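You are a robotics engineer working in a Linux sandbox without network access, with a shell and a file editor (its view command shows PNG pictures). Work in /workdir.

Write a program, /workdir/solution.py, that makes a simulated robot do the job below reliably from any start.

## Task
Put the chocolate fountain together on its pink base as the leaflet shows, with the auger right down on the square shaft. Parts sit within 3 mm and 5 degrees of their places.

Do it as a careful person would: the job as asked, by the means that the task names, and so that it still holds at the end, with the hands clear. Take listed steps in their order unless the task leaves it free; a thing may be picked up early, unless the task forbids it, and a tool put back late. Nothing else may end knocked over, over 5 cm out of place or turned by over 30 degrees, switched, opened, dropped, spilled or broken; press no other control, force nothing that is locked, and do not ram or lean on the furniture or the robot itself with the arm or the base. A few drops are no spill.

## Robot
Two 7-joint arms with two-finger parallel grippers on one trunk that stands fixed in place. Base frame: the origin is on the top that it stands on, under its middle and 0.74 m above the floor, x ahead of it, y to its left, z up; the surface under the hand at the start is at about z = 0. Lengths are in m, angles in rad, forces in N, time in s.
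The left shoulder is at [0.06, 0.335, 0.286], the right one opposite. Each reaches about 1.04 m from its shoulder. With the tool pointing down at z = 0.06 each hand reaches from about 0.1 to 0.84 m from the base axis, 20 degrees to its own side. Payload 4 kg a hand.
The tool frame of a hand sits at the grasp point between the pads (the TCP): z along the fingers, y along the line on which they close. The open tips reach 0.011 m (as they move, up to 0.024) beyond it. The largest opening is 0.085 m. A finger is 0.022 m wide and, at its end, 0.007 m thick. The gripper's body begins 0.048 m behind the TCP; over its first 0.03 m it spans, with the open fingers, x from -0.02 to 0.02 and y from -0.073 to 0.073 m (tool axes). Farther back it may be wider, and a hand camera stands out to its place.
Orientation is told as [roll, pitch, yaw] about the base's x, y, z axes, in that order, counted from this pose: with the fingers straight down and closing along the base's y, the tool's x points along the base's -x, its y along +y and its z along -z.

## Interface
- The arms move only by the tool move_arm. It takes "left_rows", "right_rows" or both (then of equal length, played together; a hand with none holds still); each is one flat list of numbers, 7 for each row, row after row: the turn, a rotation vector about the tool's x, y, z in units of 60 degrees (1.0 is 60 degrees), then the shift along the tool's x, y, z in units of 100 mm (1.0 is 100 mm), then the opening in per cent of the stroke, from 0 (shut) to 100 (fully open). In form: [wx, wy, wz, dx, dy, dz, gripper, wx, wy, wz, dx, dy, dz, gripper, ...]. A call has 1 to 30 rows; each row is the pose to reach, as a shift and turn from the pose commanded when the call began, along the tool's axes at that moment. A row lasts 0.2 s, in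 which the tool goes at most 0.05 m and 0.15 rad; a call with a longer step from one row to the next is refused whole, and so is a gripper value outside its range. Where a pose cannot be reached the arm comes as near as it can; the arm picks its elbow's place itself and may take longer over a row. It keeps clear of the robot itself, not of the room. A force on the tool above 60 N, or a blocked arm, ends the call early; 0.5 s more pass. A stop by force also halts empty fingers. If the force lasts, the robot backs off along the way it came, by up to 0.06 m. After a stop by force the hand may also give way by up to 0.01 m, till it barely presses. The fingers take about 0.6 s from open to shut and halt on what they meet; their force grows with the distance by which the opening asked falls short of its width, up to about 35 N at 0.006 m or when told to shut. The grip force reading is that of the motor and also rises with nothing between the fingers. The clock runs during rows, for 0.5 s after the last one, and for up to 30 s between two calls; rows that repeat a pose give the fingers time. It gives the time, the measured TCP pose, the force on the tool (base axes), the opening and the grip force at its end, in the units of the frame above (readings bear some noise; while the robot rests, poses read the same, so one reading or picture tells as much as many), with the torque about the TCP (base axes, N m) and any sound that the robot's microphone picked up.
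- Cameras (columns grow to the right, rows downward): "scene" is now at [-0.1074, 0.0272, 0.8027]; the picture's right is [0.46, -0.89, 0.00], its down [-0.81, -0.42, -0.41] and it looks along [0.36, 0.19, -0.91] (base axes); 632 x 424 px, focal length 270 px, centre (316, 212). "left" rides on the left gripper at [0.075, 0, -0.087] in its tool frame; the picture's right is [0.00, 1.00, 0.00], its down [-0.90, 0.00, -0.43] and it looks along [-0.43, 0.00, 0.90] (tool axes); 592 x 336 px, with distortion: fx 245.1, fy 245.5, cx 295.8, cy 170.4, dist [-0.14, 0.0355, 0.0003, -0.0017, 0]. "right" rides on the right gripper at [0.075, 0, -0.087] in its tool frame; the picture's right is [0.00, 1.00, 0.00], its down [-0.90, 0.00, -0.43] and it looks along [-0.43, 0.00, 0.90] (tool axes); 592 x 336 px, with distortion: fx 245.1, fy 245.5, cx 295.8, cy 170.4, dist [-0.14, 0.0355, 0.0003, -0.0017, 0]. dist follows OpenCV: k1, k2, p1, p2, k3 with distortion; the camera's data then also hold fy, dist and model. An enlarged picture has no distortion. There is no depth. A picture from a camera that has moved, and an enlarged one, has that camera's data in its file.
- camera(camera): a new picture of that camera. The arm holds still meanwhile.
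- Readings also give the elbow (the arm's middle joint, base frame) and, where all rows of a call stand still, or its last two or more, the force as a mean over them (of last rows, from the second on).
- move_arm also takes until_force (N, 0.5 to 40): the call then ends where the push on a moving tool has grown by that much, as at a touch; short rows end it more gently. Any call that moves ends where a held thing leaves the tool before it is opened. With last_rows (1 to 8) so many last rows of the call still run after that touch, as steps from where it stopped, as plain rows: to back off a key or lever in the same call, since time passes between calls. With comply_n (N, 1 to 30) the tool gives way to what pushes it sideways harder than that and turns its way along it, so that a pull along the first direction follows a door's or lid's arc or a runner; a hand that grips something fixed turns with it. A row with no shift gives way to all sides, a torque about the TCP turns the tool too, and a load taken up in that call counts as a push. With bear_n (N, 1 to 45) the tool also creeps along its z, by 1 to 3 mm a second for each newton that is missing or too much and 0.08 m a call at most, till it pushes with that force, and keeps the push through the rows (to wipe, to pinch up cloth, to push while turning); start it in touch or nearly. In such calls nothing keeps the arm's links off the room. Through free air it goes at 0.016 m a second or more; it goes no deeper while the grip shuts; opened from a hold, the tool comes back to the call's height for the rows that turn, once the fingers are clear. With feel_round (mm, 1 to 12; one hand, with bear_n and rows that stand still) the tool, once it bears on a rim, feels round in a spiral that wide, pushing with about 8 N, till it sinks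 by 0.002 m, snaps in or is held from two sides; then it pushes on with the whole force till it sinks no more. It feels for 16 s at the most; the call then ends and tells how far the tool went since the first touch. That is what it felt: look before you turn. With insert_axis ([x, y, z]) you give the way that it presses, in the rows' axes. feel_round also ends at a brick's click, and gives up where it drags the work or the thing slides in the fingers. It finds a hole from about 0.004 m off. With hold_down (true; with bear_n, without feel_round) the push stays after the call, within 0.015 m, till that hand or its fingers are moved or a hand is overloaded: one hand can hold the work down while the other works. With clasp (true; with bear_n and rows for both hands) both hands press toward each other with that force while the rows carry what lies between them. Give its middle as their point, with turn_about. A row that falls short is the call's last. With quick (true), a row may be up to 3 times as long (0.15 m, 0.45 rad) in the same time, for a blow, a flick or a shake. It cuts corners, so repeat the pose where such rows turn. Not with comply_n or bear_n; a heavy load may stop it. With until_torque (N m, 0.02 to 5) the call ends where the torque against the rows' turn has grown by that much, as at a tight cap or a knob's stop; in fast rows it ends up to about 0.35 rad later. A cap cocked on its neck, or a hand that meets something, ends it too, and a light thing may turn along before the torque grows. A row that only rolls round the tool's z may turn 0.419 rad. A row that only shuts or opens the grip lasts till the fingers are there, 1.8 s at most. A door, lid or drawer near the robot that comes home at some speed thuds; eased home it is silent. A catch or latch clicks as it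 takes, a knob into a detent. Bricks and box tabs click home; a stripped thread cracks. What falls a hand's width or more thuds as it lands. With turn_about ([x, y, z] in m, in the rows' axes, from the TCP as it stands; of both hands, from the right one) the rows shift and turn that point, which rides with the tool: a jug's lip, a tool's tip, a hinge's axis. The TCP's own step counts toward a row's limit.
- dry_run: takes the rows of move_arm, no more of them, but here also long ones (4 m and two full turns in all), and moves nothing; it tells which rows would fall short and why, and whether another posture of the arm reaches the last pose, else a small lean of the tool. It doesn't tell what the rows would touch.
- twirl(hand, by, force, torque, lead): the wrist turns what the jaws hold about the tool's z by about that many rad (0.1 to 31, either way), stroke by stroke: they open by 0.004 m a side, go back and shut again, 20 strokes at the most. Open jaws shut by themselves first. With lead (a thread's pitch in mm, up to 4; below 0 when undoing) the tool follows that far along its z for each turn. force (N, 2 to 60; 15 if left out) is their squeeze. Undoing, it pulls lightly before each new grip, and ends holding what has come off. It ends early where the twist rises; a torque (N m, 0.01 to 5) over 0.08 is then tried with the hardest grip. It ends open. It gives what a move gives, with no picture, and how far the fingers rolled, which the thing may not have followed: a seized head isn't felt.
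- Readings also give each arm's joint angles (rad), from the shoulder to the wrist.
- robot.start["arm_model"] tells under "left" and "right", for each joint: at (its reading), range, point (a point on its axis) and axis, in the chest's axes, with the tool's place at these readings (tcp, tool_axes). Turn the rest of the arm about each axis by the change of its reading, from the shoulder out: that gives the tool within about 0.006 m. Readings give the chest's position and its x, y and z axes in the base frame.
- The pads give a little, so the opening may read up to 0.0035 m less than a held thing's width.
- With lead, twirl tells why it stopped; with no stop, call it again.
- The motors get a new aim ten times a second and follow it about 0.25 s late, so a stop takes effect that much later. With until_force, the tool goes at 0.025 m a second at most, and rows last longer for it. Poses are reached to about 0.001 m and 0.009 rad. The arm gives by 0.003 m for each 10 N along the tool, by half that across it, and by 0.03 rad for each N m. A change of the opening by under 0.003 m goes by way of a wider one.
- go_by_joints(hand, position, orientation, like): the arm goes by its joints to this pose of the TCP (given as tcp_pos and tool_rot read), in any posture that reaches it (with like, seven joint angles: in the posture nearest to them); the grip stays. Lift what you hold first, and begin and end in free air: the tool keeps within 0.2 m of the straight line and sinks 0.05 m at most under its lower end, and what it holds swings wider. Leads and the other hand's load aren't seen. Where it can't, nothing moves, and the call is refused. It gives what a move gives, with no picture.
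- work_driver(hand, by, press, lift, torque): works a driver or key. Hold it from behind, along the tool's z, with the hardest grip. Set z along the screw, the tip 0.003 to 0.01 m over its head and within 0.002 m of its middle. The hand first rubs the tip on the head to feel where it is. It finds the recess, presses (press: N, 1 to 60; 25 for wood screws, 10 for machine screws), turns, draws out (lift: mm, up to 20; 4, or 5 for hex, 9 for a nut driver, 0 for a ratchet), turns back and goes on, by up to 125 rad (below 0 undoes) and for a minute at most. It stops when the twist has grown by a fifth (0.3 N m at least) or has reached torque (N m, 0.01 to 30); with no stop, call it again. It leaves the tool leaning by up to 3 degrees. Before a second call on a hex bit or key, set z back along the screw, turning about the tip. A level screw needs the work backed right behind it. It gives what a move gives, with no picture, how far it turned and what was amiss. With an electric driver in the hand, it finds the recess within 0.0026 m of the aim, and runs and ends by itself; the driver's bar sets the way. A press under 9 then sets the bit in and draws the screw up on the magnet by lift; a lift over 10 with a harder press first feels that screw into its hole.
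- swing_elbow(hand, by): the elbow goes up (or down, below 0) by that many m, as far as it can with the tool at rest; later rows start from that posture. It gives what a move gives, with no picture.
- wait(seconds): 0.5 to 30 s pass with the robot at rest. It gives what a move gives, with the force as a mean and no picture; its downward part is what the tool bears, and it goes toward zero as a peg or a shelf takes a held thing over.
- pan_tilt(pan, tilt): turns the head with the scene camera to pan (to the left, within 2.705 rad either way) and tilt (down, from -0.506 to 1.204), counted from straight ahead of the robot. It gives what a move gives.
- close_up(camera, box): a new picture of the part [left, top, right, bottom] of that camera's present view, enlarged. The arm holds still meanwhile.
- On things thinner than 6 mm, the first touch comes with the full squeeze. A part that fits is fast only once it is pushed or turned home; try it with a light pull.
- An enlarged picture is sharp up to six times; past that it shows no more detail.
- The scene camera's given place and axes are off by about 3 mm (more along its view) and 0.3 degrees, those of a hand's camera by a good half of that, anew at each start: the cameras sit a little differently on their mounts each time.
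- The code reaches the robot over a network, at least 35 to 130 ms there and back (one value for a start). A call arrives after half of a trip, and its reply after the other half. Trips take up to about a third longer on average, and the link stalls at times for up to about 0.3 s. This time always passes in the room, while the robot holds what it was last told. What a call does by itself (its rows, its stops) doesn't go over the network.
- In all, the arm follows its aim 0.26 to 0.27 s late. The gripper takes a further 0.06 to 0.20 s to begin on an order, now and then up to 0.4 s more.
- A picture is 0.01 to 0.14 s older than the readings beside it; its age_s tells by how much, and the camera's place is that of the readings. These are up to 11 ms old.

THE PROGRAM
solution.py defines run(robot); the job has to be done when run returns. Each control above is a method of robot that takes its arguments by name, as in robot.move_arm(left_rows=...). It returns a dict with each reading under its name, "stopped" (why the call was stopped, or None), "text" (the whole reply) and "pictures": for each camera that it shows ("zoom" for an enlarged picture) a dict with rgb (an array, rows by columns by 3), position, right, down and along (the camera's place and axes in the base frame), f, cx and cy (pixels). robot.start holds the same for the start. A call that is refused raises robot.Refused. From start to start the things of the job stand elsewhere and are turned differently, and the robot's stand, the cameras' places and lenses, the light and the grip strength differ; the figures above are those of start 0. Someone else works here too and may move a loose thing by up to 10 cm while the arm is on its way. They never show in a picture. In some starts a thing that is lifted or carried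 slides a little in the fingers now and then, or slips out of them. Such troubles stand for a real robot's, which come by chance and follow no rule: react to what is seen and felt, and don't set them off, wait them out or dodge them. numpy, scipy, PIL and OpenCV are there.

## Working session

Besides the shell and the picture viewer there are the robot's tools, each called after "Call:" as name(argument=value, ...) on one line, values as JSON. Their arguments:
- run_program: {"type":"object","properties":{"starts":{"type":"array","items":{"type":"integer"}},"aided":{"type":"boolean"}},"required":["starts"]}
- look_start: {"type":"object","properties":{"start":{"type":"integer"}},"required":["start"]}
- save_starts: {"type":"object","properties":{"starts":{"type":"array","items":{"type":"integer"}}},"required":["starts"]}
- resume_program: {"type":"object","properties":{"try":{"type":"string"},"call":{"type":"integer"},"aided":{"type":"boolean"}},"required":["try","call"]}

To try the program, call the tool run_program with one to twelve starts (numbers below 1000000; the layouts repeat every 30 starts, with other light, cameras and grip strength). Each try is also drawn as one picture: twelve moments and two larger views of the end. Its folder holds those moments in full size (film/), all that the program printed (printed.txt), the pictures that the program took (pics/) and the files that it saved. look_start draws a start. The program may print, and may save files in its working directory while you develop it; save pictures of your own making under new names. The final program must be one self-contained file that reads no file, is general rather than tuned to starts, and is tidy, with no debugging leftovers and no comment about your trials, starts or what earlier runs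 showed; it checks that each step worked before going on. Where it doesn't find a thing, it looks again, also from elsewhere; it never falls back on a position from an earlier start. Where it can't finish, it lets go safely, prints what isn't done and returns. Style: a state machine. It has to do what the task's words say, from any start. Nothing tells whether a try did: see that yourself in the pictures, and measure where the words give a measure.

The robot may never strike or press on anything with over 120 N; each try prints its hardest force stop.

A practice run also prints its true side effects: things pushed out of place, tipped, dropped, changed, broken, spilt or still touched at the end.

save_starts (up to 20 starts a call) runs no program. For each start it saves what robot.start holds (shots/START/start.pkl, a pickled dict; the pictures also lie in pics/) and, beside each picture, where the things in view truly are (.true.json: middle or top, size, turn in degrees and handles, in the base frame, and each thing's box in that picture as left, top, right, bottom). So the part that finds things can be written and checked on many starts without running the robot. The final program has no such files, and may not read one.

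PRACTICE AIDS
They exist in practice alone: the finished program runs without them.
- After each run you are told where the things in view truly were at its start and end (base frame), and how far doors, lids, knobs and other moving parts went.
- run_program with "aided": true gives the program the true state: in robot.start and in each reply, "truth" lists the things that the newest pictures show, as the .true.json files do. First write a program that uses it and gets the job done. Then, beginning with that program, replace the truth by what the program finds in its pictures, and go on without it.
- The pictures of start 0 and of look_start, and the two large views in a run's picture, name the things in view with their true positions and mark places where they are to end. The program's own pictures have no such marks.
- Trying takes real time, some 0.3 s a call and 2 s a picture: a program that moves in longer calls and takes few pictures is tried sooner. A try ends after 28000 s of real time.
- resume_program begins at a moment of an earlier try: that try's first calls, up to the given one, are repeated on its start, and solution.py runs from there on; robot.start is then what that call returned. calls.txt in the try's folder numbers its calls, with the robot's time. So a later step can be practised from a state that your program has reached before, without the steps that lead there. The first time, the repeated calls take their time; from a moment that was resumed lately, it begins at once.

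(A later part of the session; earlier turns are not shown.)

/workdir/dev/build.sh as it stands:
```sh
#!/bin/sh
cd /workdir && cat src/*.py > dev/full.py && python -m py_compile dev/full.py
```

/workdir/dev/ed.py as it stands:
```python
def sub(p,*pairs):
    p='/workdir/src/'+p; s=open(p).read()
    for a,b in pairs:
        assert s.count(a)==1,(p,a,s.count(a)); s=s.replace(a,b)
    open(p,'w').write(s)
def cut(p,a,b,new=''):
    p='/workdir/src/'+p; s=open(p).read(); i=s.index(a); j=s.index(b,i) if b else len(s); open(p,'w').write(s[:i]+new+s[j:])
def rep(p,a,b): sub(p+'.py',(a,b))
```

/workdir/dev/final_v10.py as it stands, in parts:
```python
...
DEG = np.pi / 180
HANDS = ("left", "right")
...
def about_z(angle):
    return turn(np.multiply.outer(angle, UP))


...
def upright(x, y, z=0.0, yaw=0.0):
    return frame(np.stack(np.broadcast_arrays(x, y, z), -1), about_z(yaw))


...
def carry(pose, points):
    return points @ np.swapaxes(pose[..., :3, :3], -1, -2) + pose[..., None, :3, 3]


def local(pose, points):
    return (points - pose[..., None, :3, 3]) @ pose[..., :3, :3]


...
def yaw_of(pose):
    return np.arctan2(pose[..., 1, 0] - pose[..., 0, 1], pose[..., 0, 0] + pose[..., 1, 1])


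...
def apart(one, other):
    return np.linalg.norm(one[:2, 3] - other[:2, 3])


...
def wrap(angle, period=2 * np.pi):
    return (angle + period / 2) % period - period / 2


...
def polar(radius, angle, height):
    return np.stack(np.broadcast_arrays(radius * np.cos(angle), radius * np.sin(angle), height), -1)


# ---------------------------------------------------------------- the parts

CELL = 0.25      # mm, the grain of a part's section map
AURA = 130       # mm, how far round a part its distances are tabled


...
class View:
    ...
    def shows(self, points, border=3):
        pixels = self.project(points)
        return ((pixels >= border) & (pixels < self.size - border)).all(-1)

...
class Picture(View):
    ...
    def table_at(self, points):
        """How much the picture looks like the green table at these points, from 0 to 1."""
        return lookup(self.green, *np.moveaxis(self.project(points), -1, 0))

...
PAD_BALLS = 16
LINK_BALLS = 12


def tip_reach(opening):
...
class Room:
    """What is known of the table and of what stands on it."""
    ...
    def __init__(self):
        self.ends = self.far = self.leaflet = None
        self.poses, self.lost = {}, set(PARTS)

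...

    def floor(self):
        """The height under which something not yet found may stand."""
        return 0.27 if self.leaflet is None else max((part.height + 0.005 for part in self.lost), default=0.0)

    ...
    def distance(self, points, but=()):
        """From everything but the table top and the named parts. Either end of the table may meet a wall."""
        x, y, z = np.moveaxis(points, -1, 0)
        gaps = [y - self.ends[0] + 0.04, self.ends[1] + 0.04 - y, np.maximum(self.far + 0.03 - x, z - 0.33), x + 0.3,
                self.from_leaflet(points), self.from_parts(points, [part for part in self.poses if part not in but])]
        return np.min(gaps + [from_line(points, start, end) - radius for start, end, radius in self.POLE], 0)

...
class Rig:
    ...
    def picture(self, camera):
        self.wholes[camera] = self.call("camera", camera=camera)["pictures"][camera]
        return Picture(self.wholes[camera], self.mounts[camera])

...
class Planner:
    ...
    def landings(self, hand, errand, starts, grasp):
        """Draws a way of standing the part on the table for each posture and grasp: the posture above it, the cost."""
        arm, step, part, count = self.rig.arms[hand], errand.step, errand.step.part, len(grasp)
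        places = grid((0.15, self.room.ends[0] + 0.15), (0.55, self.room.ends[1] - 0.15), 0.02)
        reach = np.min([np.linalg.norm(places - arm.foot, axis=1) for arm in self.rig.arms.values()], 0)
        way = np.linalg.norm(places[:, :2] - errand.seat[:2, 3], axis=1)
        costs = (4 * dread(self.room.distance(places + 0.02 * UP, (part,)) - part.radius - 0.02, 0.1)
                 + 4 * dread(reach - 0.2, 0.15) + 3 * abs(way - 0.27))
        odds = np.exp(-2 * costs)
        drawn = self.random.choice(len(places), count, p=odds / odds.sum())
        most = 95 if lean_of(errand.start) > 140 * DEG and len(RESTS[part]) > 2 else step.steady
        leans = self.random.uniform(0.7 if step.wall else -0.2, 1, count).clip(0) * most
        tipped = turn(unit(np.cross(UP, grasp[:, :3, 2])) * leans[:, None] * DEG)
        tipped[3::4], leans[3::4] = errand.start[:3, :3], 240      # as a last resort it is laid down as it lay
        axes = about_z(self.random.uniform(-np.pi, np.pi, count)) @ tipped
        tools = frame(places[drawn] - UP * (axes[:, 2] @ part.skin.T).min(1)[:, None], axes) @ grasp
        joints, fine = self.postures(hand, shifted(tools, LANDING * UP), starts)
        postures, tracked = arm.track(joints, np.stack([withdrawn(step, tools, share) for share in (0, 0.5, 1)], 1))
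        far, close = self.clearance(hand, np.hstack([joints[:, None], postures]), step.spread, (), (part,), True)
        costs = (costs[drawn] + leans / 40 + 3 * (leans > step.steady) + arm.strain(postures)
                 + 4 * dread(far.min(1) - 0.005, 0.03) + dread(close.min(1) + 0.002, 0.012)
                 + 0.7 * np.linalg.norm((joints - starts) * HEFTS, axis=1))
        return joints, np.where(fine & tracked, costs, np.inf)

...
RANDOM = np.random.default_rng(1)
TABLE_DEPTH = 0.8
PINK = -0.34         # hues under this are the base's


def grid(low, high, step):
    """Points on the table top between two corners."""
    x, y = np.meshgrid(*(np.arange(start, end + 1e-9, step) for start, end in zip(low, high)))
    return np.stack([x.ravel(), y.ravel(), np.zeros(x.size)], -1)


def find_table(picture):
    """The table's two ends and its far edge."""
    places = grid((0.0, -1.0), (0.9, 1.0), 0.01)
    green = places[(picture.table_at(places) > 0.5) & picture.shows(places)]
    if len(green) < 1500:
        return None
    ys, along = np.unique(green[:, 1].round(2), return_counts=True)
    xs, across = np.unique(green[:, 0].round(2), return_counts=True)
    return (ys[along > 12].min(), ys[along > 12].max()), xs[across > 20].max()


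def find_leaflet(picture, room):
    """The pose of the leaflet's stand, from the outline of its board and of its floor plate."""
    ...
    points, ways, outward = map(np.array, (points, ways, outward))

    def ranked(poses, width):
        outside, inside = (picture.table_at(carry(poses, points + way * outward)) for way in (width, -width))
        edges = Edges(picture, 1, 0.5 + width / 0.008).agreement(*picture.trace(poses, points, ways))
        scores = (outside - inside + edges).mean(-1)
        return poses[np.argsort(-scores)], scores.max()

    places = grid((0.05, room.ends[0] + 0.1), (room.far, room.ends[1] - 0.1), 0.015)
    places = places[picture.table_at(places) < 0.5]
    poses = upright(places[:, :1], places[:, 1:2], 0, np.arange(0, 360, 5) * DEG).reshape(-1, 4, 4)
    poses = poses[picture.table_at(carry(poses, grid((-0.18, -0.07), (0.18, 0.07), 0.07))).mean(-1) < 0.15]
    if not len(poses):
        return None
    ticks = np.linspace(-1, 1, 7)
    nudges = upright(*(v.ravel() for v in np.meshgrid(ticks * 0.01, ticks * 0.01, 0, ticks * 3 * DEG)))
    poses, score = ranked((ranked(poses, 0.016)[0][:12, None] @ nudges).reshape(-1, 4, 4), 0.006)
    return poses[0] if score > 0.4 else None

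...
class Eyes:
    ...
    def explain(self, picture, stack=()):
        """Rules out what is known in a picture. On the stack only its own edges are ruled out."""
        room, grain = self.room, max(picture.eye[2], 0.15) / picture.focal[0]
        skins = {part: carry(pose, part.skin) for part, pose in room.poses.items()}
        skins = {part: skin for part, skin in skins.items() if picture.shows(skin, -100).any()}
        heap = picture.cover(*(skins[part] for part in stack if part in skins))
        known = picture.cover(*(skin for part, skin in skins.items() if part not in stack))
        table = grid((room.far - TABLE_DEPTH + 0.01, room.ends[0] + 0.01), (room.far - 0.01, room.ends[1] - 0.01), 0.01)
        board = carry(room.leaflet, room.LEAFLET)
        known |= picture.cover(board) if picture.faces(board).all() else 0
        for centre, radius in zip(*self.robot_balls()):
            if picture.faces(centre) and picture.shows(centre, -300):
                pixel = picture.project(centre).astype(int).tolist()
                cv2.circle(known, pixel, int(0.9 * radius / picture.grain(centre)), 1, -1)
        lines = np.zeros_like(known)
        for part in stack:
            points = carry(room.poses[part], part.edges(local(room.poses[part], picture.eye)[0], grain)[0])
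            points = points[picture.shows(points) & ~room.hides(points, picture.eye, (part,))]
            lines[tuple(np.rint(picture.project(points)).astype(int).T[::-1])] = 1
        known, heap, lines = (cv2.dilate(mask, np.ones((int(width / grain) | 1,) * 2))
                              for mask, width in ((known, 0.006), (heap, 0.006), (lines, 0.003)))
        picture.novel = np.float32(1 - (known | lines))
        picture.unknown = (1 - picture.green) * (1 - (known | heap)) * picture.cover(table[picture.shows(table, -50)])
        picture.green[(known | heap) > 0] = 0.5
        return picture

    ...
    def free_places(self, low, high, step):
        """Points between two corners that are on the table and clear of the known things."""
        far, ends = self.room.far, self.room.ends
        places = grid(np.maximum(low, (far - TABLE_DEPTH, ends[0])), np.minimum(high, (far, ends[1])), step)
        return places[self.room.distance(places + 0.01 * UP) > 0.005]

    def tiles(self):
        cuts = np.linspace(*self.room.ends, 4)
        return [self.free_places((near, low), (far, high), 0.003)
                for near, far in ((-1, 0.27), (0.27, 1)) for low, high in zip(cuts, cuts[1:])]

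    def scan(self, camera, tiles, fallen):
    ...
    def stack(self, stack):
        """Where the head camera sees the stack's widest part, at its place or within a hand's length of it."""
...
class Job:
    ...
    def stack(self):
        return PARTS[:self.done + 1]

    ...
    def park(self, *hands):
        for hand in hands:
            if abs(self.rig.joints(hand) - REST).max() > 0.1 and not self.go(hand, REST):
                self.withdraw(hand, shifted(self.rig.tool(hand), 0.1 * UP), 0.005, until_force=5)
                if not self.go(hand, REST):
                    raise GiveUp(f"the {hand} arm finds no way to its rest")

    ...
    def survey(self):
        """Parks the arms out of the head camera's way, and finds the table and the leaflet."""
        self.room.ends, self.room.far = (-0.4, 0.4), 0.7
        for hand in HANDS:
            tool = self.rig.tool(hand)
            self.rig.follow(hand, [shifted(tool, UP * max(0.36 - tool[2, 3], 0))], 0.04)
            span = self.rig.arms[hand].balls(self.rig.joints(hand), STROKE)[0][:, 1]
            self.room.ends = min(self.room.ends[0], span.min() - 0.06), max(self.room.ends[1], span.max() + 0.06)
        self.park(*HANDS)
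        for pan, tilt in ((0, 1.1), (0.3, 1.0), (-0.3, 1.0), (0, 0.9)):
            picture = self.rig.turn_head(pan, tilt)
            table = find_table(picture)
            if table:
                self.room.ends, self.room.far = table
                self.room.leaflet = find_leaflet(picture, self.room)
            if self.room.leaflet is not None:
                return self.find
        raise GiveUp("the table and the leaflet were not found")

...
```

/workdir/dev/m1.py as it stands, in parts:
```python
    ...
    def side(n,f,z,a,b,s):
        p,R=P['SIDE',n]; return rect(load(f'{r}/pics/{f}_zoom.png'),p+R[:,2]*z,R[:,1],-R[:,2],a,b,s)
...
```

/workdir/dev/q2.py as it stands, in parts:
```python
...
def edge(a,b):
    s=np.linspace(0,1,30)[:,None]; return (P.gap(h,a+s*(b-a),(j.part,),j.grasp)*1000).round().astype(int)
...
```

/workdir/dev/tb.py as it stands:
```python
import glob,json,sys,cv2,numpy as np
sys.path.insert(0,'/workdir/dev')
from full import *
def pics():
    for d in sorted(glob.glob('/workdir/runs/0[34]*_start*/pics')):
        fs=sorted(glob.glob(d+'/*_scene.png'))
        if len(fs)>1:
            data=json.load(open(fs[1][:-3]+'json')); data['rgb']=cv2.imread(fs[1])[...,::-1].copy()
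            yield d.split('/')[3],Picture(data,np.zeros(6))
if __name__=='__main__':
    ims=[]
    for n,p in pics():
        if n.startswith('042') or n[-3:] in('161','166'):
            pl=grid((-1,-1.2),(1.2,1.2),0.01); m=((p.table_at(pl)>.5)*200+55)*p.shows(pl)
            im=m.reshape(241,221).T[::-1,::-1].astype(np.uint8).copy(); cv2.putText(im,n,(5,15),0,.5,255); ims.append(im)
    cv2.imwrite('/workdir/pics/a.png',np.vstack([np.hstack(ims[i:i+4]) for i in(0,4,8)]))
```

```bash
cd /workdir/dev; cat > e11.py <<'EOF'
from ed import rep
rep('d_arm', '''        self.ends = self.far = self.leaflet = None
''', '''        self.table = self.extent = self.leaflet = None      # two poses, and how far the table reaches from its middle
''')
rep('d_arm', '''        self.table = self.extent = self.leaflet = None      # two poses, and how far the table reaches from its middle
''', '''        self.table = self.leaflet = None
        self.extent = TABLE / 2
''')
rep('d_arm', '''LINK_BALLS = 12
''', '''LINK_BALLS = 12
TABLE = np.array([0.8, 1.2])
''')
rep('d_arm', '''    def floor(self):
''', '''    def top(self, border, step):
        """Points all over the table top, but for a border."""
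        return carry(self.table, grid(border - self.extent, self.extent - border, step))

    def floor(self):
''')
rep('d_arm', '''        x, y, z = np.moveaxis(points, -1, 0)
        gaps = [y - self.ends[0] + 0.04, self.ends[1] + 0.04 - y, np.maximum(self.far + 0.03 - x, z - 0.33), x + 0.3,
''', '''        (x, y, z), (side, end) = np.moveaxis(local(self.table, points), -1, 0), self.extent
        gaps = [end + 0.035 - abs(y), np.maximum(side + 0.03 - x, z - 0.33), side + 0.23 + x,
''')
rep('f_plan', '''        places = grid((0.15, self.room.ends[0] + 0.15), (0.55, self.room.ends[1] - 0.15), 0.02)
''', '''        places = self.room.top((0.19, 0.15), 0.02)
        places = places[places[:, 0] > 0.14]
''')
rep('g_find', '''TABLE_DEPTH = 0.8
''', '')
rep('g_find', '''

def grid(low, high, step):
    """Points on the table top between two corners."""
    x, y = np.meshgrid(*(np.arange(start, end + 1e-9, step) for start, end in zip(low, high)))
    return np.stack([x.ravel(), y.ravel(), np.zeros(x.size)], -1)
''', '')
rep('a_base', '''    return np.stack(np.broadcast_arrays(radius * np.cos(angle), radius * np.sin(angle), height), -1)
''', '''    return np.stack(np.broadcast_arrays(radius * np.cos(angle), radius * np.sin(angle), height), -1)


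def grid(low, high, step):
    """Points at the table's height between two corners."""
    x, y = np.meshgrid(*(np.arange(start, end + 1e-9, step) for start, end in zip(low, high)))
    return np.stack([x.ravel(), y.ravel(), np.zeros(x.size)], -1)
''')
rep('g_find', '''    """The table's two ends and its far edge."""
    places = grid((0.0, -1.0), (0.9, 1.0), 0.01)
    green = places[(picture.table_at(places) > 0.5) & picture.shows(places)]
    if len(green) < 1500:
        return None
    ys, along = np.unique(green[:, 1].round(2), return_counts=True)
    xs, across = np.unique(green[:, 0].round(2), return_counts=True)
    return (ys[along > 12].min(), ys[along > 12].max()), xs[across > 20].max()
''', '''    """The pose of the table's middle in which it covers the most green. Its x points to its far side."""
    square, finds = grid((-1.2, -1.2), (1.2, 1.2), 0.01), []
    for yaw in np.arange(-90, 90) * DEG:
        places = square @ about_z(yaw).T
        green = np.float32((picture.table_at(places) > 0.5) & picture.shows(places)).reshape(241, 241)
        shares = cv2.blur(green, (np.rint(100 * TABLE).astype(int) + 1).tolist(), borderType=cv2.BORDER_CONSTANT)
        finds.append((shares.max(), *places[shares.argmax()], yaw))
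    share, *pose = max(finds)
    return upright(*pose) if share > 0.3 else None
''')
rep('g_find', '''    places = grid((0.05, room.ends[0] + 0.1), (room.far, room.ends[1] - 0.1), 0.015)
    places = places[picture.table_at(places) < 0.5]
''', '''    places = room.top((0, 0.1), 0.015)
    places = places[(picture.table_at(places) < 0.5) & (places[:, 0] > 0.05)]
''')
rep('h_eyes', '''        table = grid((room.far - TABLE_DEPTH + 0.01, room.ends[0] + 0.01), (room.far - 0.01, room.ends[1] - 0.01), 0.01)
        board = carry(room.leaflet, room.LEAFLET)
''', '''        table, board = room.top(0.01, 0.01), carry(room.leaflet, room.LEAFLET)
''')
rep('h_eyes', '''        far, ends = self.room.far, self.room.ends
        places = grid(np.maximum(low, (far - TABLE_DEPTH, ends[0])), np.minimum(high, (far, ends[1])), step)
''', '''        places = grid(low, high, step)
        places = places[(abs(local(self.room.table, places))[:, :2] < self.room.extent).all(1)]
''')
rep('h_eyes', '''        cuts = np.linspace(*self.room.ends, 4)
        return [self.free_places((near, low), (far, high), 0.003)
                for near, far in ((-1, 0.27), (0.27, 1)) for low, high in zip(cuts, cuts[1:])]
''', '''        """The free table top, in pieces that suit one enlarged picture each."""
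        span = self.room.top(0, 0.1)[:, 1]
        rows, columns = (-0.25, 0.27, 0.78, 1.2), np.linspace(span.min(), span.max(), 4)
        return [self.free_places((near, low), (far, high), 0.003)
                for near, far in zip(rows, rows[1:]) for low, high in zip(columns, columns[1:])]
''')
rep('i_job', '''        self.room.ends, self.room.far = (-0.4, 0.4), 0.7
        for hand in HANDS:
''', '''        ends = -0.4, 0.4
        for hand in HANDS:
''')
rep('i_job', '''            self.room.ends = min(self.room.ends[0], span.min() - 0.06), max(self.room.ends[1], span.max() + 0.06)
        self.park(*HANDS)
''', '''            ends = min(ends[0], span.min() - 0.065), max(ends[1], span.max() + 0.065)
        self.room.table, self.room.extent = upright(0.3, np.mean(ends)), np.array([0.4, np.ptp(ends) / 2])
        self.park(*HANDS)
''')
rep('i_job', '''            if table:
                self.room.ends, self.room.far = table
''', '''            if table is not None:
                self.room.table, self.room.extent = table, TABLE / 2
''')
rep('i_job', '''        """Parks the arms out of the head camera's way, and finds the table and the leaflet."""''',
'''        """Parks the arms, within the breadth that they take up anyway, and finds the table and the leaflet."""''')
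rep('d_arm', '''        self.table = self.leaflet = None
        self.extent = TABLE / 2
''', '''        self.table = self.leaflet = None
        self.extent = None      # how far the table reaches from its middle, across and along
''')
EOF
python e11.py; cd ..; sh dev/build.sh; grep -n "ends\|\.far" dev/*.py | grep -v "^dev/full\|^dev/final\|^dev/e11" | grep "room\." | head; cat dev/mk.sh
cd dev; cat > tb3.py <<'EOF'
from tb import *
import time, importlib.util
sp=importlib.util.spec_from_file_location('old','final_v10.py'); old=importlib.util.module_from_spec(sp); sys.modules['old']=old; sp.loader.exec_module(old)
for n,p in pics():
    t0=time.time(); t=find_table(p); dt=time.time()-t0; o=old.find_table(p)
    r=Room(); r.table,r.extent=t,TABLE/2; l=find_leaflet(p,r)
    ro=old.Room(); ro.ends,ro.far=o; lo=old.find_leaflet(p,ro)
    pl=r.top(0,.01)
    print(n, 'yaw %.0f share %.2f'%(yaw_of(t)/DEG,((p.table_at(pl)>.5)&p.shows(pl)).mean()), 'dends',np.round([t[1,3]-.6-o[0][0],t[1,3]+.6-o[0][1]],2),'dfar',(t[0,3]+.4-o[1]).round(2),'leaf',None if l is None else np.round([apart(l,lo)*1e3,wrap(yaw_of(l)-yaw_of(lo))/DEG],0),'%.1fs'%dt, t[:2,3].round(2) if abs(yaw_of(t))>.1 else '')
EOF
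python tb3.py
```

```text
dev/d2.py:15:        P=grid((0,room.ends[0]),(room.far,room.ends[1]),.003); P=P[room.distance(P+.01*UP)>.005]+UP*min(part.radius,part.height/2)
dev/d3.py:9:    fill(known,np.array([(x,y,0) for x in(-.02,room.far) for y in room.ends]),0)
dev/d3.py:26:    P=grid((0,room.ends[0]),(room.far,room.ends[1]),.003); h=min(part.radius,part.height/2); P=P+UP*h; P=P[pic.shows(P,8)]
dev/data.py:43:        D=dict(part=part.name,at=at,stack=[p.name for p in s.built],room={p.name:T for p,T in s.room.poses.items()},leaflet=s.room.leaflet,ends=s.room.ends,far=s.room.far,hands=[],zooms=[]); _DROPS.append(D)
dev/e7.py:3:    rig=Rig(robot); room=Room(); room.ends=(-.4,.4); room.far=.7; pl=Planner(rig,room); truth={t['name']:t for t in robot.start['truth'] if t['centre'][0]<.8}
dev/e7.py:6:        y=rig.arms[h].balls(rig.joints(h),.085)[0][:,1]; room.ends=(min(room.ends[0],y.min()-.06),max(room.ends[1],y.max()+.06))
dev/k4.py:10:    E=eyes_of(L,e); E.room.ends=(-.6,.6); E.room.far=.73
dev/p1.py:10:    ys=[p[1,3] for p in room.poses.values()]; mid=(max(ys)+min(ys))/2; room.ends=(min(mid-.6,-.4),max(.4,mid+.6)); room.far=.73
dev/p2.py:4:    r=R(); r.start=pickle.load(open(f'shots/{s}/start.pkl','rb')); rig=Rig(r); room=Room(); room.ends=(-.4,.4); room.far=.7; pl=Planner(rig,room)
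dev/p2.py:7:        y=rig.arms[h].balls(rig.joints(h),.085)[0][:,1]; room.ends=(min(room.ends[0],y.min()-.06),max(room.ends[1],y.max()+.06))
#!/bin/sh
cd /workdir && sh dev/build.sh && cat dev/full.py dev/wrap.py > solution.py && python -m py_compile solution.py && wc -l dev/full.py
038_start120 yaw 0 share 0.71 dends [0.   0.01] dfar 0.0 leaf [2. 0.] 1.4s 
038_start128 yaw 1 share 0.68 dends [-0.    0.01] dfar -0.0 leaf [1. 0.] 1.1s 
038_start129 yaw 1 share 0.68 dends [-0.    0.01] dfar -0.01 leaf [ 0. -1.] 1.1s 
038_start130 yaw 1 share 0.69 dends [-0.    0.01] dfar 0.01 leaf [2. 0.] 1.2s 
038_start132 yaw -1 share 0.70 dends [-0.01  0.  ] dfar -0.01 leaf [2. 0.] 1.3s 
038_start133 yaw -1 share 0.67 dends [-0.01  0.  ] dfar 0.0 leaf [1. 0.] 1.2s 
039_start134 yaw -1 share 0.71 dends [0. 0.] dfar -0.01 leaf [ 2. -1.] 1.1s 
039_start135 yaw 0 share 0.63 dends [0.   0.01] dfar 0.0 leaf [2. 1.] 1.1s 
039_start137 yaw 0 share 0.69 dends [0.   0.01] dfar 0.0 leaf [3. 0.] 1.1s 
039_start138 yaw 1 share 0.69 dends [-0.    0.01] dfar 0.0 leaf [1. 0.] 1.1s 
039_start139 yaw 0 share 0.67 dends [-0.01  0.01] dfar 0.0 leaf [0. 0.] 1.2s 
039_start150 yaw 1 share 0.68 dends [-0.01  0.01] dfar -0.0 leaf [1. 0.] 1.1s 
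039_start151 yaw 0 share 0.70 dends [0. 0.] dfar -0.01 leaf [1. 0.] 1.1s 
039_start152 yaw 0 share 0.70 dends [0.   0.01] dfar -0.01 leaf [0. 0.] 1.0s 
039_start153 yaw 0 share 0.68 dends [0.   0.01] dfar 0.0 leaf [0. 0.] 1.2s 
039_start154 yaw 0 share 0.67 dends [0.   0.02] dfar 0.0 leaf [1. 0.] 1.0s 
039_start155 yaw 0 share 0.69 dends [0.   0.01] dfar 0.0 leaf [2. 1.] 1.0s 
039_start156 yaw 0 share 0.70 dends [0. 0.] dfar 0.0 leaf [1. 0.] 1.0s 
040_start157 yaw 0 share 0.68 dends [-0.01  0.  ] dfar 0.01 leaf [2. 1.] 0.9s 
040_start158 yaw 0 share 0.69 dends [-0.01  0.  ] dfar 0.01 leaf [1. 1.] 1.0s 
040_start159 yaw 0 share 0.69 dends [0. 0.] dfar 0.0 leaf [0. 0.] 1.1s 
040_start160 yaw 1 share 0.69 dends [-0.    0.02] dfar 0.0 leaf [1. 0.] 1.0s 
040_start161 yaw 0 share 0.73 dends [0. 0.] dfar 0.0 leaf [1. 0.] 1.0s 
040_start162 yaw 1 share 0.69 dends [-0.    0.02] dfar 0.0 leaf [2. 0.] 1.0s 
040_start163 yaw 0 share 0.67 dends [0.   0.01] dfar 0.0 leaf [2. 0.] 1.0s 
040_start164 yaw 1 share 0.70 dends [-0.    0.01] dfar -0.0 leaf [ 2. -1.] 1.0s 
040_start165 yaw 0 share 0.63 dends [0. 0.] dfar 0.0 leaf [2. 0.] 1.2s 
040_start166 yaw 0 share 0.71 dends [0. 0.] dfar 0.01 leaf [0. 0.] 0.9s 
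040_start167 yaw 0 share 0.68 dends [0.   0.01] dfar 0.0 leaf [0. 0.] 0.9s 
040_start168 yaw -1 share 0.68 dends [-0.    0.02] dfar -0.0 leaf [0. 0.] 0.9s 
041_start162 yaw 1 share 0.69 dends [-0.    0.02] dfar 0.0 leaf [2. 0.] 0.9s 
041_start169 yaw 1 share 0.69 dends [ 0.01 -0.  ] dfar -0.01 leaf [1. 0.] 0.9s 
041_start180 yaw 0 share 0.71 dends [0. 0.] dfar 0.0 leaf [2. 0.] 0.9s 
041_start181 yaw -1 share 0.69 dends [-0.01  0.01] dfar 0.0 leaf [1. 1.] 1.0s 
041_start182 yaw 0 share 0.70 dends [0. 0.] dfar -0.01 leaf [1. 0.] 1.0s 
041_start183 yaw 0 share 0.69 dends [0.   0.01] dfar 0.0 leaf [2. 0.] 0.9s 
041_start184 yaw 0 share 0.68 dends [-0.01  0.  ] dfar 0.0 leaf [1. 0.] 0.9s 
041_start185 yaw 1 share 0.68 dends [-0.    0.01] dfar 0.0 leaf [0. 0.] 1.0s 
041_start186 yaw 1 share 0.68 dends [-0.    0.01] dfar -0.0 leaf [1. 0.] 1.3s 
041_start187 yaw 0 share 0.69 dends [0. 0.] dfar 0.0 leaf [0. 0.] 1.3s 
041_start188 yaw 0 share 0.67 dends [-0.01  0.  ] dfar 0.01 leaf [ 1. -1.] 1.3s 
041_start189 yaw 1 share 0.69 dends [-0. -0.] dfar -0.01 leaf [0. 0.] 1.3s 
042_start20 yaw 0 share 0.66 dends [0.   0.01] dfar 0.0 leaf [0. 0.] 1.1s 
042_start21 yaw -45 share 0.62 dends [-0.04  0.01] dfar -0.2 leaf [2. 0.] 1.1s [0.3  0.12]
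042_start22 yaw 1 share 0.68 dends [-0.01  0.01] dfar 0.0 leaf [2. 0.] 1.3s 
042_start23 yaw 0 share 0.70 dends [0. 0.] dfar 0.0 leaf [2. 0.] 1.3s 
042_start24 yaw 0 share 0.71 dends [0. 0.] dfar 0.0 leaf [0. 0.] 1.0s 
042_start25 yaw 0 share 0.69 dends [0. 0.] dfar 0.0 leaf [0. 0.] 1.1s 
042_start26 yaw 0 share 0.69 dends [0.   0.01] dfar 0.0 leaf [1. 0.] 1.1s 
042_start27 yaw 0 share 0.69 dends [0.   0.01] dfar 0.0 leaf [0. 0.] 1.3s 
042_start28 yaw 0 share 0.70 dends [0. 0.] dfar 0.0 leaf [2. 0.] 1.3s 
042_start29 yaw 0 share 0.70 dends [-0.01  0.  ] dfar 0.0 leaf [3. 0.] 1.3s 
```

```bash
cd /workdir; grep -n "ends\|\.far" dev/wrap.py; sh dev/mk.sh
```

```text
2213 dev/full.py
```

Call:
run_program(starts=[21,51], aided=true)

```text
start 21: the program ran to its end; ended at 699 s after 287 calls; force stops 0; side effects: none; picture: runs/044_start21/film.png
truly, at the start (base frame, m): fountain base middle [0.296, 0.113, 0.042], turned -35.0 degrees; fountain basin middle [0.337, 0.392, 0.018], turned -173.0 degrees; fountain auger middle [0.546, 0.336, 0.083], turned -155.0 degrees; fountain tower middle [0.646, 0.348, 0.078], turned -87.0 degrees; large fountain tier middle [0.17, -0.013, 0.018], turned -141.0 degrees; middle fountain tier middle [-0.083, -0.108, 0.016], turned -137.0 degrees; small fountain tier middle [0.085, -0.154, 0.015], turned -74.0 degrees; fountain crown middle [0.493, 0.234, 0.014], turned 44.0 degrees; auger stabiliser middle [0.11, 0.129, 0.017], turned 32.0 degrees; leaflet middle [0.536, -0.001, 0.133], turned -136.0 degrees
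truly, at the end (base frame, m): fountain base middle [0.296, 0.113, 0.042], turned -35.0 degrees; fountain basin middle [0.295, 0.112, 0.074], turned -98.0 degrees; fountain auger middle [0.296, 0.113, 0.152], turned 145.0 degrees; fountain tower middle [0.295, 0.113, 0.138], turned -170.0 degrees; large fountain tier middle [0.295, 0.114, 0.118], turned -173.0 degrees; middle fountain tier middle [-0.083, -0.103, 0.016], turned -138.0 degrees; small fountain tier middle [0.085, -0.154, 0.015], turned -74.0 degrees; fountain crown middle [0.493, 0.234, 0.014], turned 44.0 degrees; auger stabiliser middle [0.11, 0.129, 0.017], turned 32.0 degrees
Stopped: the right arm finds no way to its rest. Not put on: middle tier, small tier, crown, stabiliser.
done 4 real 1 inj 0

start 51: the program ran to its end; ended at 787 s after 365 calls; force stops 0; side effects: none; picture: runs/044_start51/film.png
truly, at the start (base frame, m): fountain base middle [0.296, 0.113, 0.042], turned -35.0 degrees; fountain basin middle [0.337, 0.392, 0.018], turned -173.0 degrees; fountain auger middle [0.546, 0.336, 0.083], turned -155.0 degrees; fountain tower middle [0.646, 0.348, 0.078], turned -87.0 degrees; large fountain tier middle [0.17, -0.013, 0.018], turned -141.0 degrees; middle fountain tier middle [-0.083, -0.108, 0.016], turned -137.0 degrees; small fountain tier middle [0.085, -0.154, 0.015], turned -74.0 degrees; fountain crown middle [0.493, 0.234, 0.014], turned 44.0 degrees; auger stabiliser middle [0.11, 0.129, 0.017], turned 32.0 degrees; leaflet middle [0.536, -0.001, 0.133], turned -136.0 degrees
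truly, at the end (base frame, m): fountain base middle [0.335, 0.06, 0.042], turned -37.0 degrees; fountain basin middle [0.336, 0.06, 0.074], turned 162.0 degrees; fountain auger middle [0.335, 0.061, 0.152], turned -127.0 degrees; fountain tower middle [0.335, 0.061, 0.138], turned -81.0 degrees; large fountain tier middle [0.335, 0.06, 0.118], turned 180.0 degrees; middle fountain tier middle [0.335, 0.06, 0.154], turned -176.0 degrees; small fountain tier middle [0.335, 0.06, 0.187], turned -12.0 degrees; fountain crown middle [0.335, 0.06, 0.219], turned -66.0 degrees; auger stabiliser middle [0.335, 0.06, 0.235], turned 59.0 degrees
The fountain is together.
done 8 real 0 inj 0
```

```bash
cd /workdir; tail -n 40 runs/044_start21/log.txt | cut -c1-220; echo; grep -n "middle" runs/044_start51/log.txt | cut -c1-200 | head -20
```

```text
   #219 move_arm left t478 F[ 0.6 -0.6 -0.3] M[0.   0.02 0.01] o46.5 [ -83.23 -106.72    0.81] y41 l0.3 
#219 t478 cpu75 remove middle tier left
   #220 !! REAL DROP middle tier remove [ -84.56 -105.51   63.42] y41 l0.2
#220 t482 cpu75 recover middle tier left
#222 t486 cpu75 review middle tier left
   [57] standing scene basin m0.86 c0.61 dz-4.0 [294.68 112.72  56.32] y172 l0.0 T[295, 112, 74] z56 y-98 l0
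#229 t499 cpu76 find middle tier left
   [58] standing scene middle tier m0.84 c1.00 dz-2.6 [ -80.21 -101.84   -0.05] y0 l0.0 T[-83, -103, 16] z0 y-138 l0
   [59] standing scene middle tier NONE m0.30 c1.00 dz0.0 [ -80.37 -108.42   -2.76] y61 l0.0 T[-83, -103, 16] z0 y-138 l0
   scan scene left: ['middle tier'] ['middle tier 1.84 [ -80.21 -101.84   15.95]', 'middle tier 1.01 [ -78.82 -103.79   16.  ]', 'middle tier 1.03 [ -79.24 -103.9    16.  ]']
   [60, 61, 62] rummage middle tier lead 0.39 [295.24 113.09 138.  ] m0.25 c0.24 mid [291.23 106.12  97.11] l156 T[-83, -103, 16] z0 y-138 l0
   [63, 64, 65] rummage middle tier lead 0.39 [295.24 113.09 138.  ] m0.07 c0.56 mid [341.21 143.95  85.28] l91 T[-83, -103, 16] z0 y-138 l0
   [66, 67, 68] rummage middle tier lead 0.39 [295.24 113.09 138.  ] m0.19 c0.65 mid [321.29 141.98 113.4 ] l89 T[-83, -103, 16] z0 y-138 l0
#246 t544 cpu123 search middle tier left
   [69] standing right middle tier m0.79 c1.00 dz2.6 [ -83.37 -102.65    0.07] y2 l0.0 T[-83, -103, 16] z0 y-138 l0
   scan right left: ['middle tier'] ['middle tier 1.79 [ -83.37 -102.65   16.07]', 'middle tier 1.08 [ -81.12 -103.84   16.  ]']
   scan right left: ['middle tier'] []
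   scan left left: ['middle tier'] []
   scan left left: ['middle tier'] []
   scan left left: ['middle tier'] ['middle tier 0.38 [489.6  208.76  16.  ]']
   [70] standing right middle tier m0.65 c1.00 dz-2.5 [ -83.35 -102.53   -0.07] y133 l0.0 T[-83, -103, 16] z0 y-138 l0
   scan right left: ['middle tier'] ['middle tier 1.65 [ -83.35 -102.53   15.93]', 'middle tier 1.16 [ -85.88 -101.43   16.  ]']
   [71] standing right middle tier m0.52 c1.00 dz-2.7 [ -83.04 -102.31   -0.14] y133 l0.0 T[-83, -103, 16] z0 y-138 l0
#284 t678 cpu145 prepare middle tier left
   plan middle tier ASIDE at22 slack24 left cost 3.55 tilt 16
#285 t678 cpu155 approach middle tier left
   GIVEUP GiveUp('the right arm finds no way to its rest') Traceback (most recent call last):
  File "solution.py", line 2209, in run
    state = state()
  File "solution.py", line 2298, in w
    o=fn(s,*a)
  File "solution.py", line 2030, in approach
    self.park(other(hand))
    ~~~~~~~~~^^^^^^^^^^^^^
  File "solution.py", line 1726, in park
    raise GiveUp(f"the {hand} arm finds no way to its rest")
<run_path>.GiveUp: the right arm finds no way to its rest

#286 t694 cpu156 abandon middle tier left
END 287 calls 98 pics cpu 156.12912723600002

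4:   [1] standing scene middle tier m0.62 c1.00 dz-2.3 [ -86.37 -103.7    -0.05] y19 l0.0 T[-83, -108, 16] z0 y-137 l0
172:   plan middle tier ASIDE at22 slack24 left cost 3.22 tilt 15
173:#212 t447 cpu74 approach middle tier left
174:   [55] standing left middle tier m0.89 c1.00 dz2.0 [ -82.71 -108.93   -0.01] y19 l0.0 T[-83, -108, 16] z0 y-137 l0
175:   [56] standing left middle tier m0.87 c1.00 dz1.5 [ -82.72 -108.58    0.02] y19 l0.0 T[-83, -108, 16] z0 y-137 l0
176:#225 t487 cpu75 take middle tier left
178:#226 t489 cpu75 remove middle tier left
180:   [57] held left middle tier SLIDESEARCH m0.79 c0.99 dz0.7 [ -82.18 -108.08  100.32] y19 l0.2 T[-83, -107, 116] z100 y-137 l0
185:#231 t513 cpu78 set_down middle tier left
186:   [58] held left middle tier SLIDESEARCH m0.70 c0.99 dz0.4 [430.59 404.74  50.13] y30 l0.2 T[430, 405, 65] z48 y-124 l1
191:   [59] standing left middle tier m0.89 c1.00 dz2.3 [430.49 403.84   0.05] y0 l0.0 T[430, 405, 16] z0 y-124 l0
192:#237 t523 cpu79 prepare middle tier left
193:   plan middle tier  at22 slack30 left cost 4.17 tilt 48
194:#238 t523 cpu80 gauge middle tier left
196:#241 t529 cpu81 approach middle tier left
197:   [61] standing left middle tier m0.90 c1.00 dz1.5 [430.07 403.93   0.08] y0 l0.0 T[430, 405, 16] z0 y-124 l0
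198:   [62] standing left middle tier m0.87 c1.00 dz1.6 [430.16 403.97   0.11] y0 l0.0 T[430, 405, 16] z0 y-124 l0
199:#250 t547 cpu81 take middle tier left
202:#252 t550 cpu82 bring middle tier left
204:#254 t560 cpu82 align middle tier left
```

View /workdir/runs/044_start21/film.png

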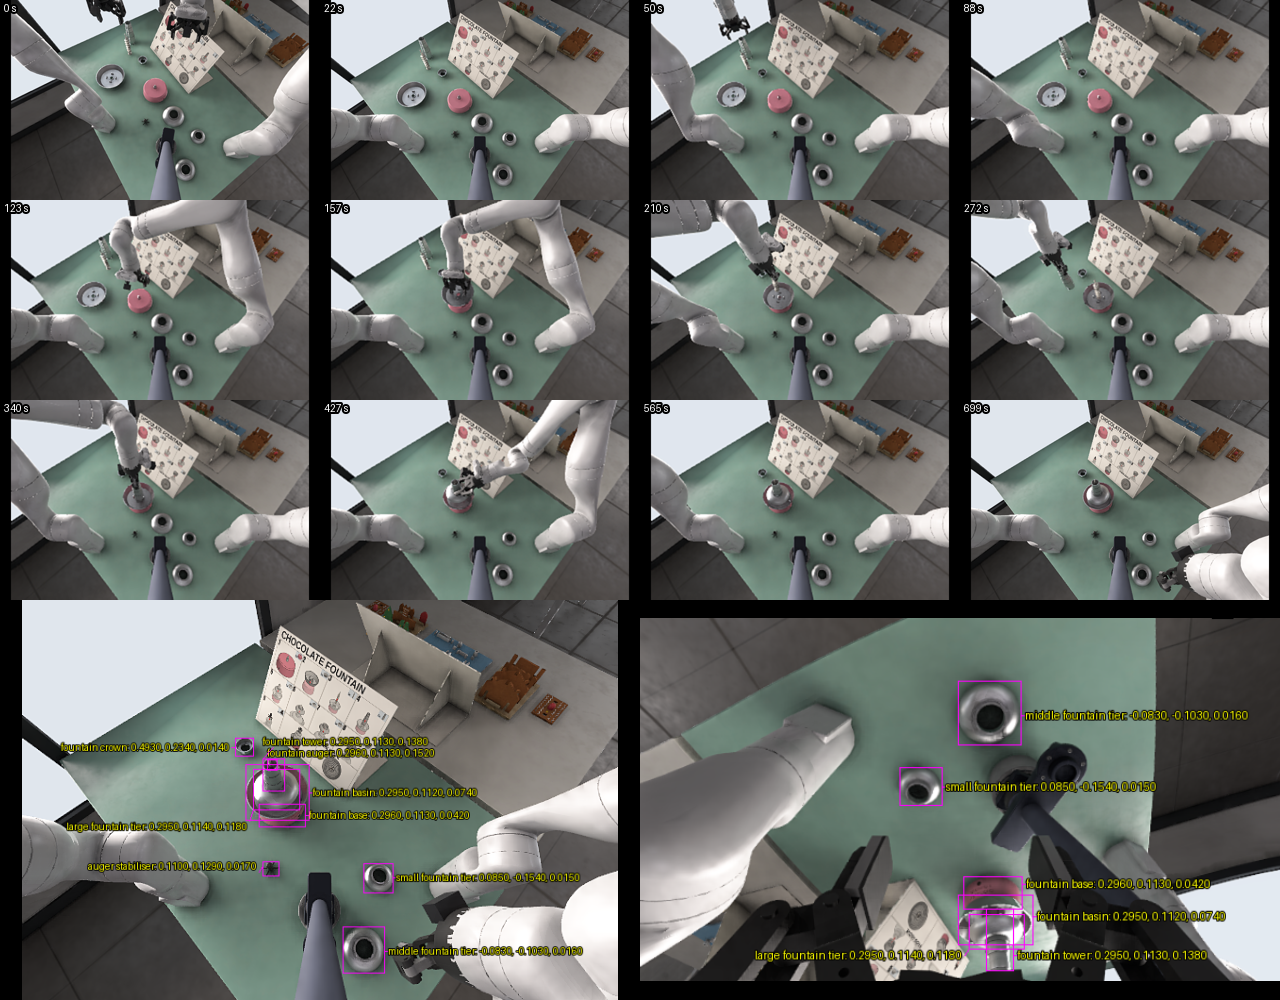

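Call:
save_starts(starts=[21])

```text
shots/21: start.pkl, pics/000_scene.true.json, pics/000_right.true.json, pics/000_left.true.json
```

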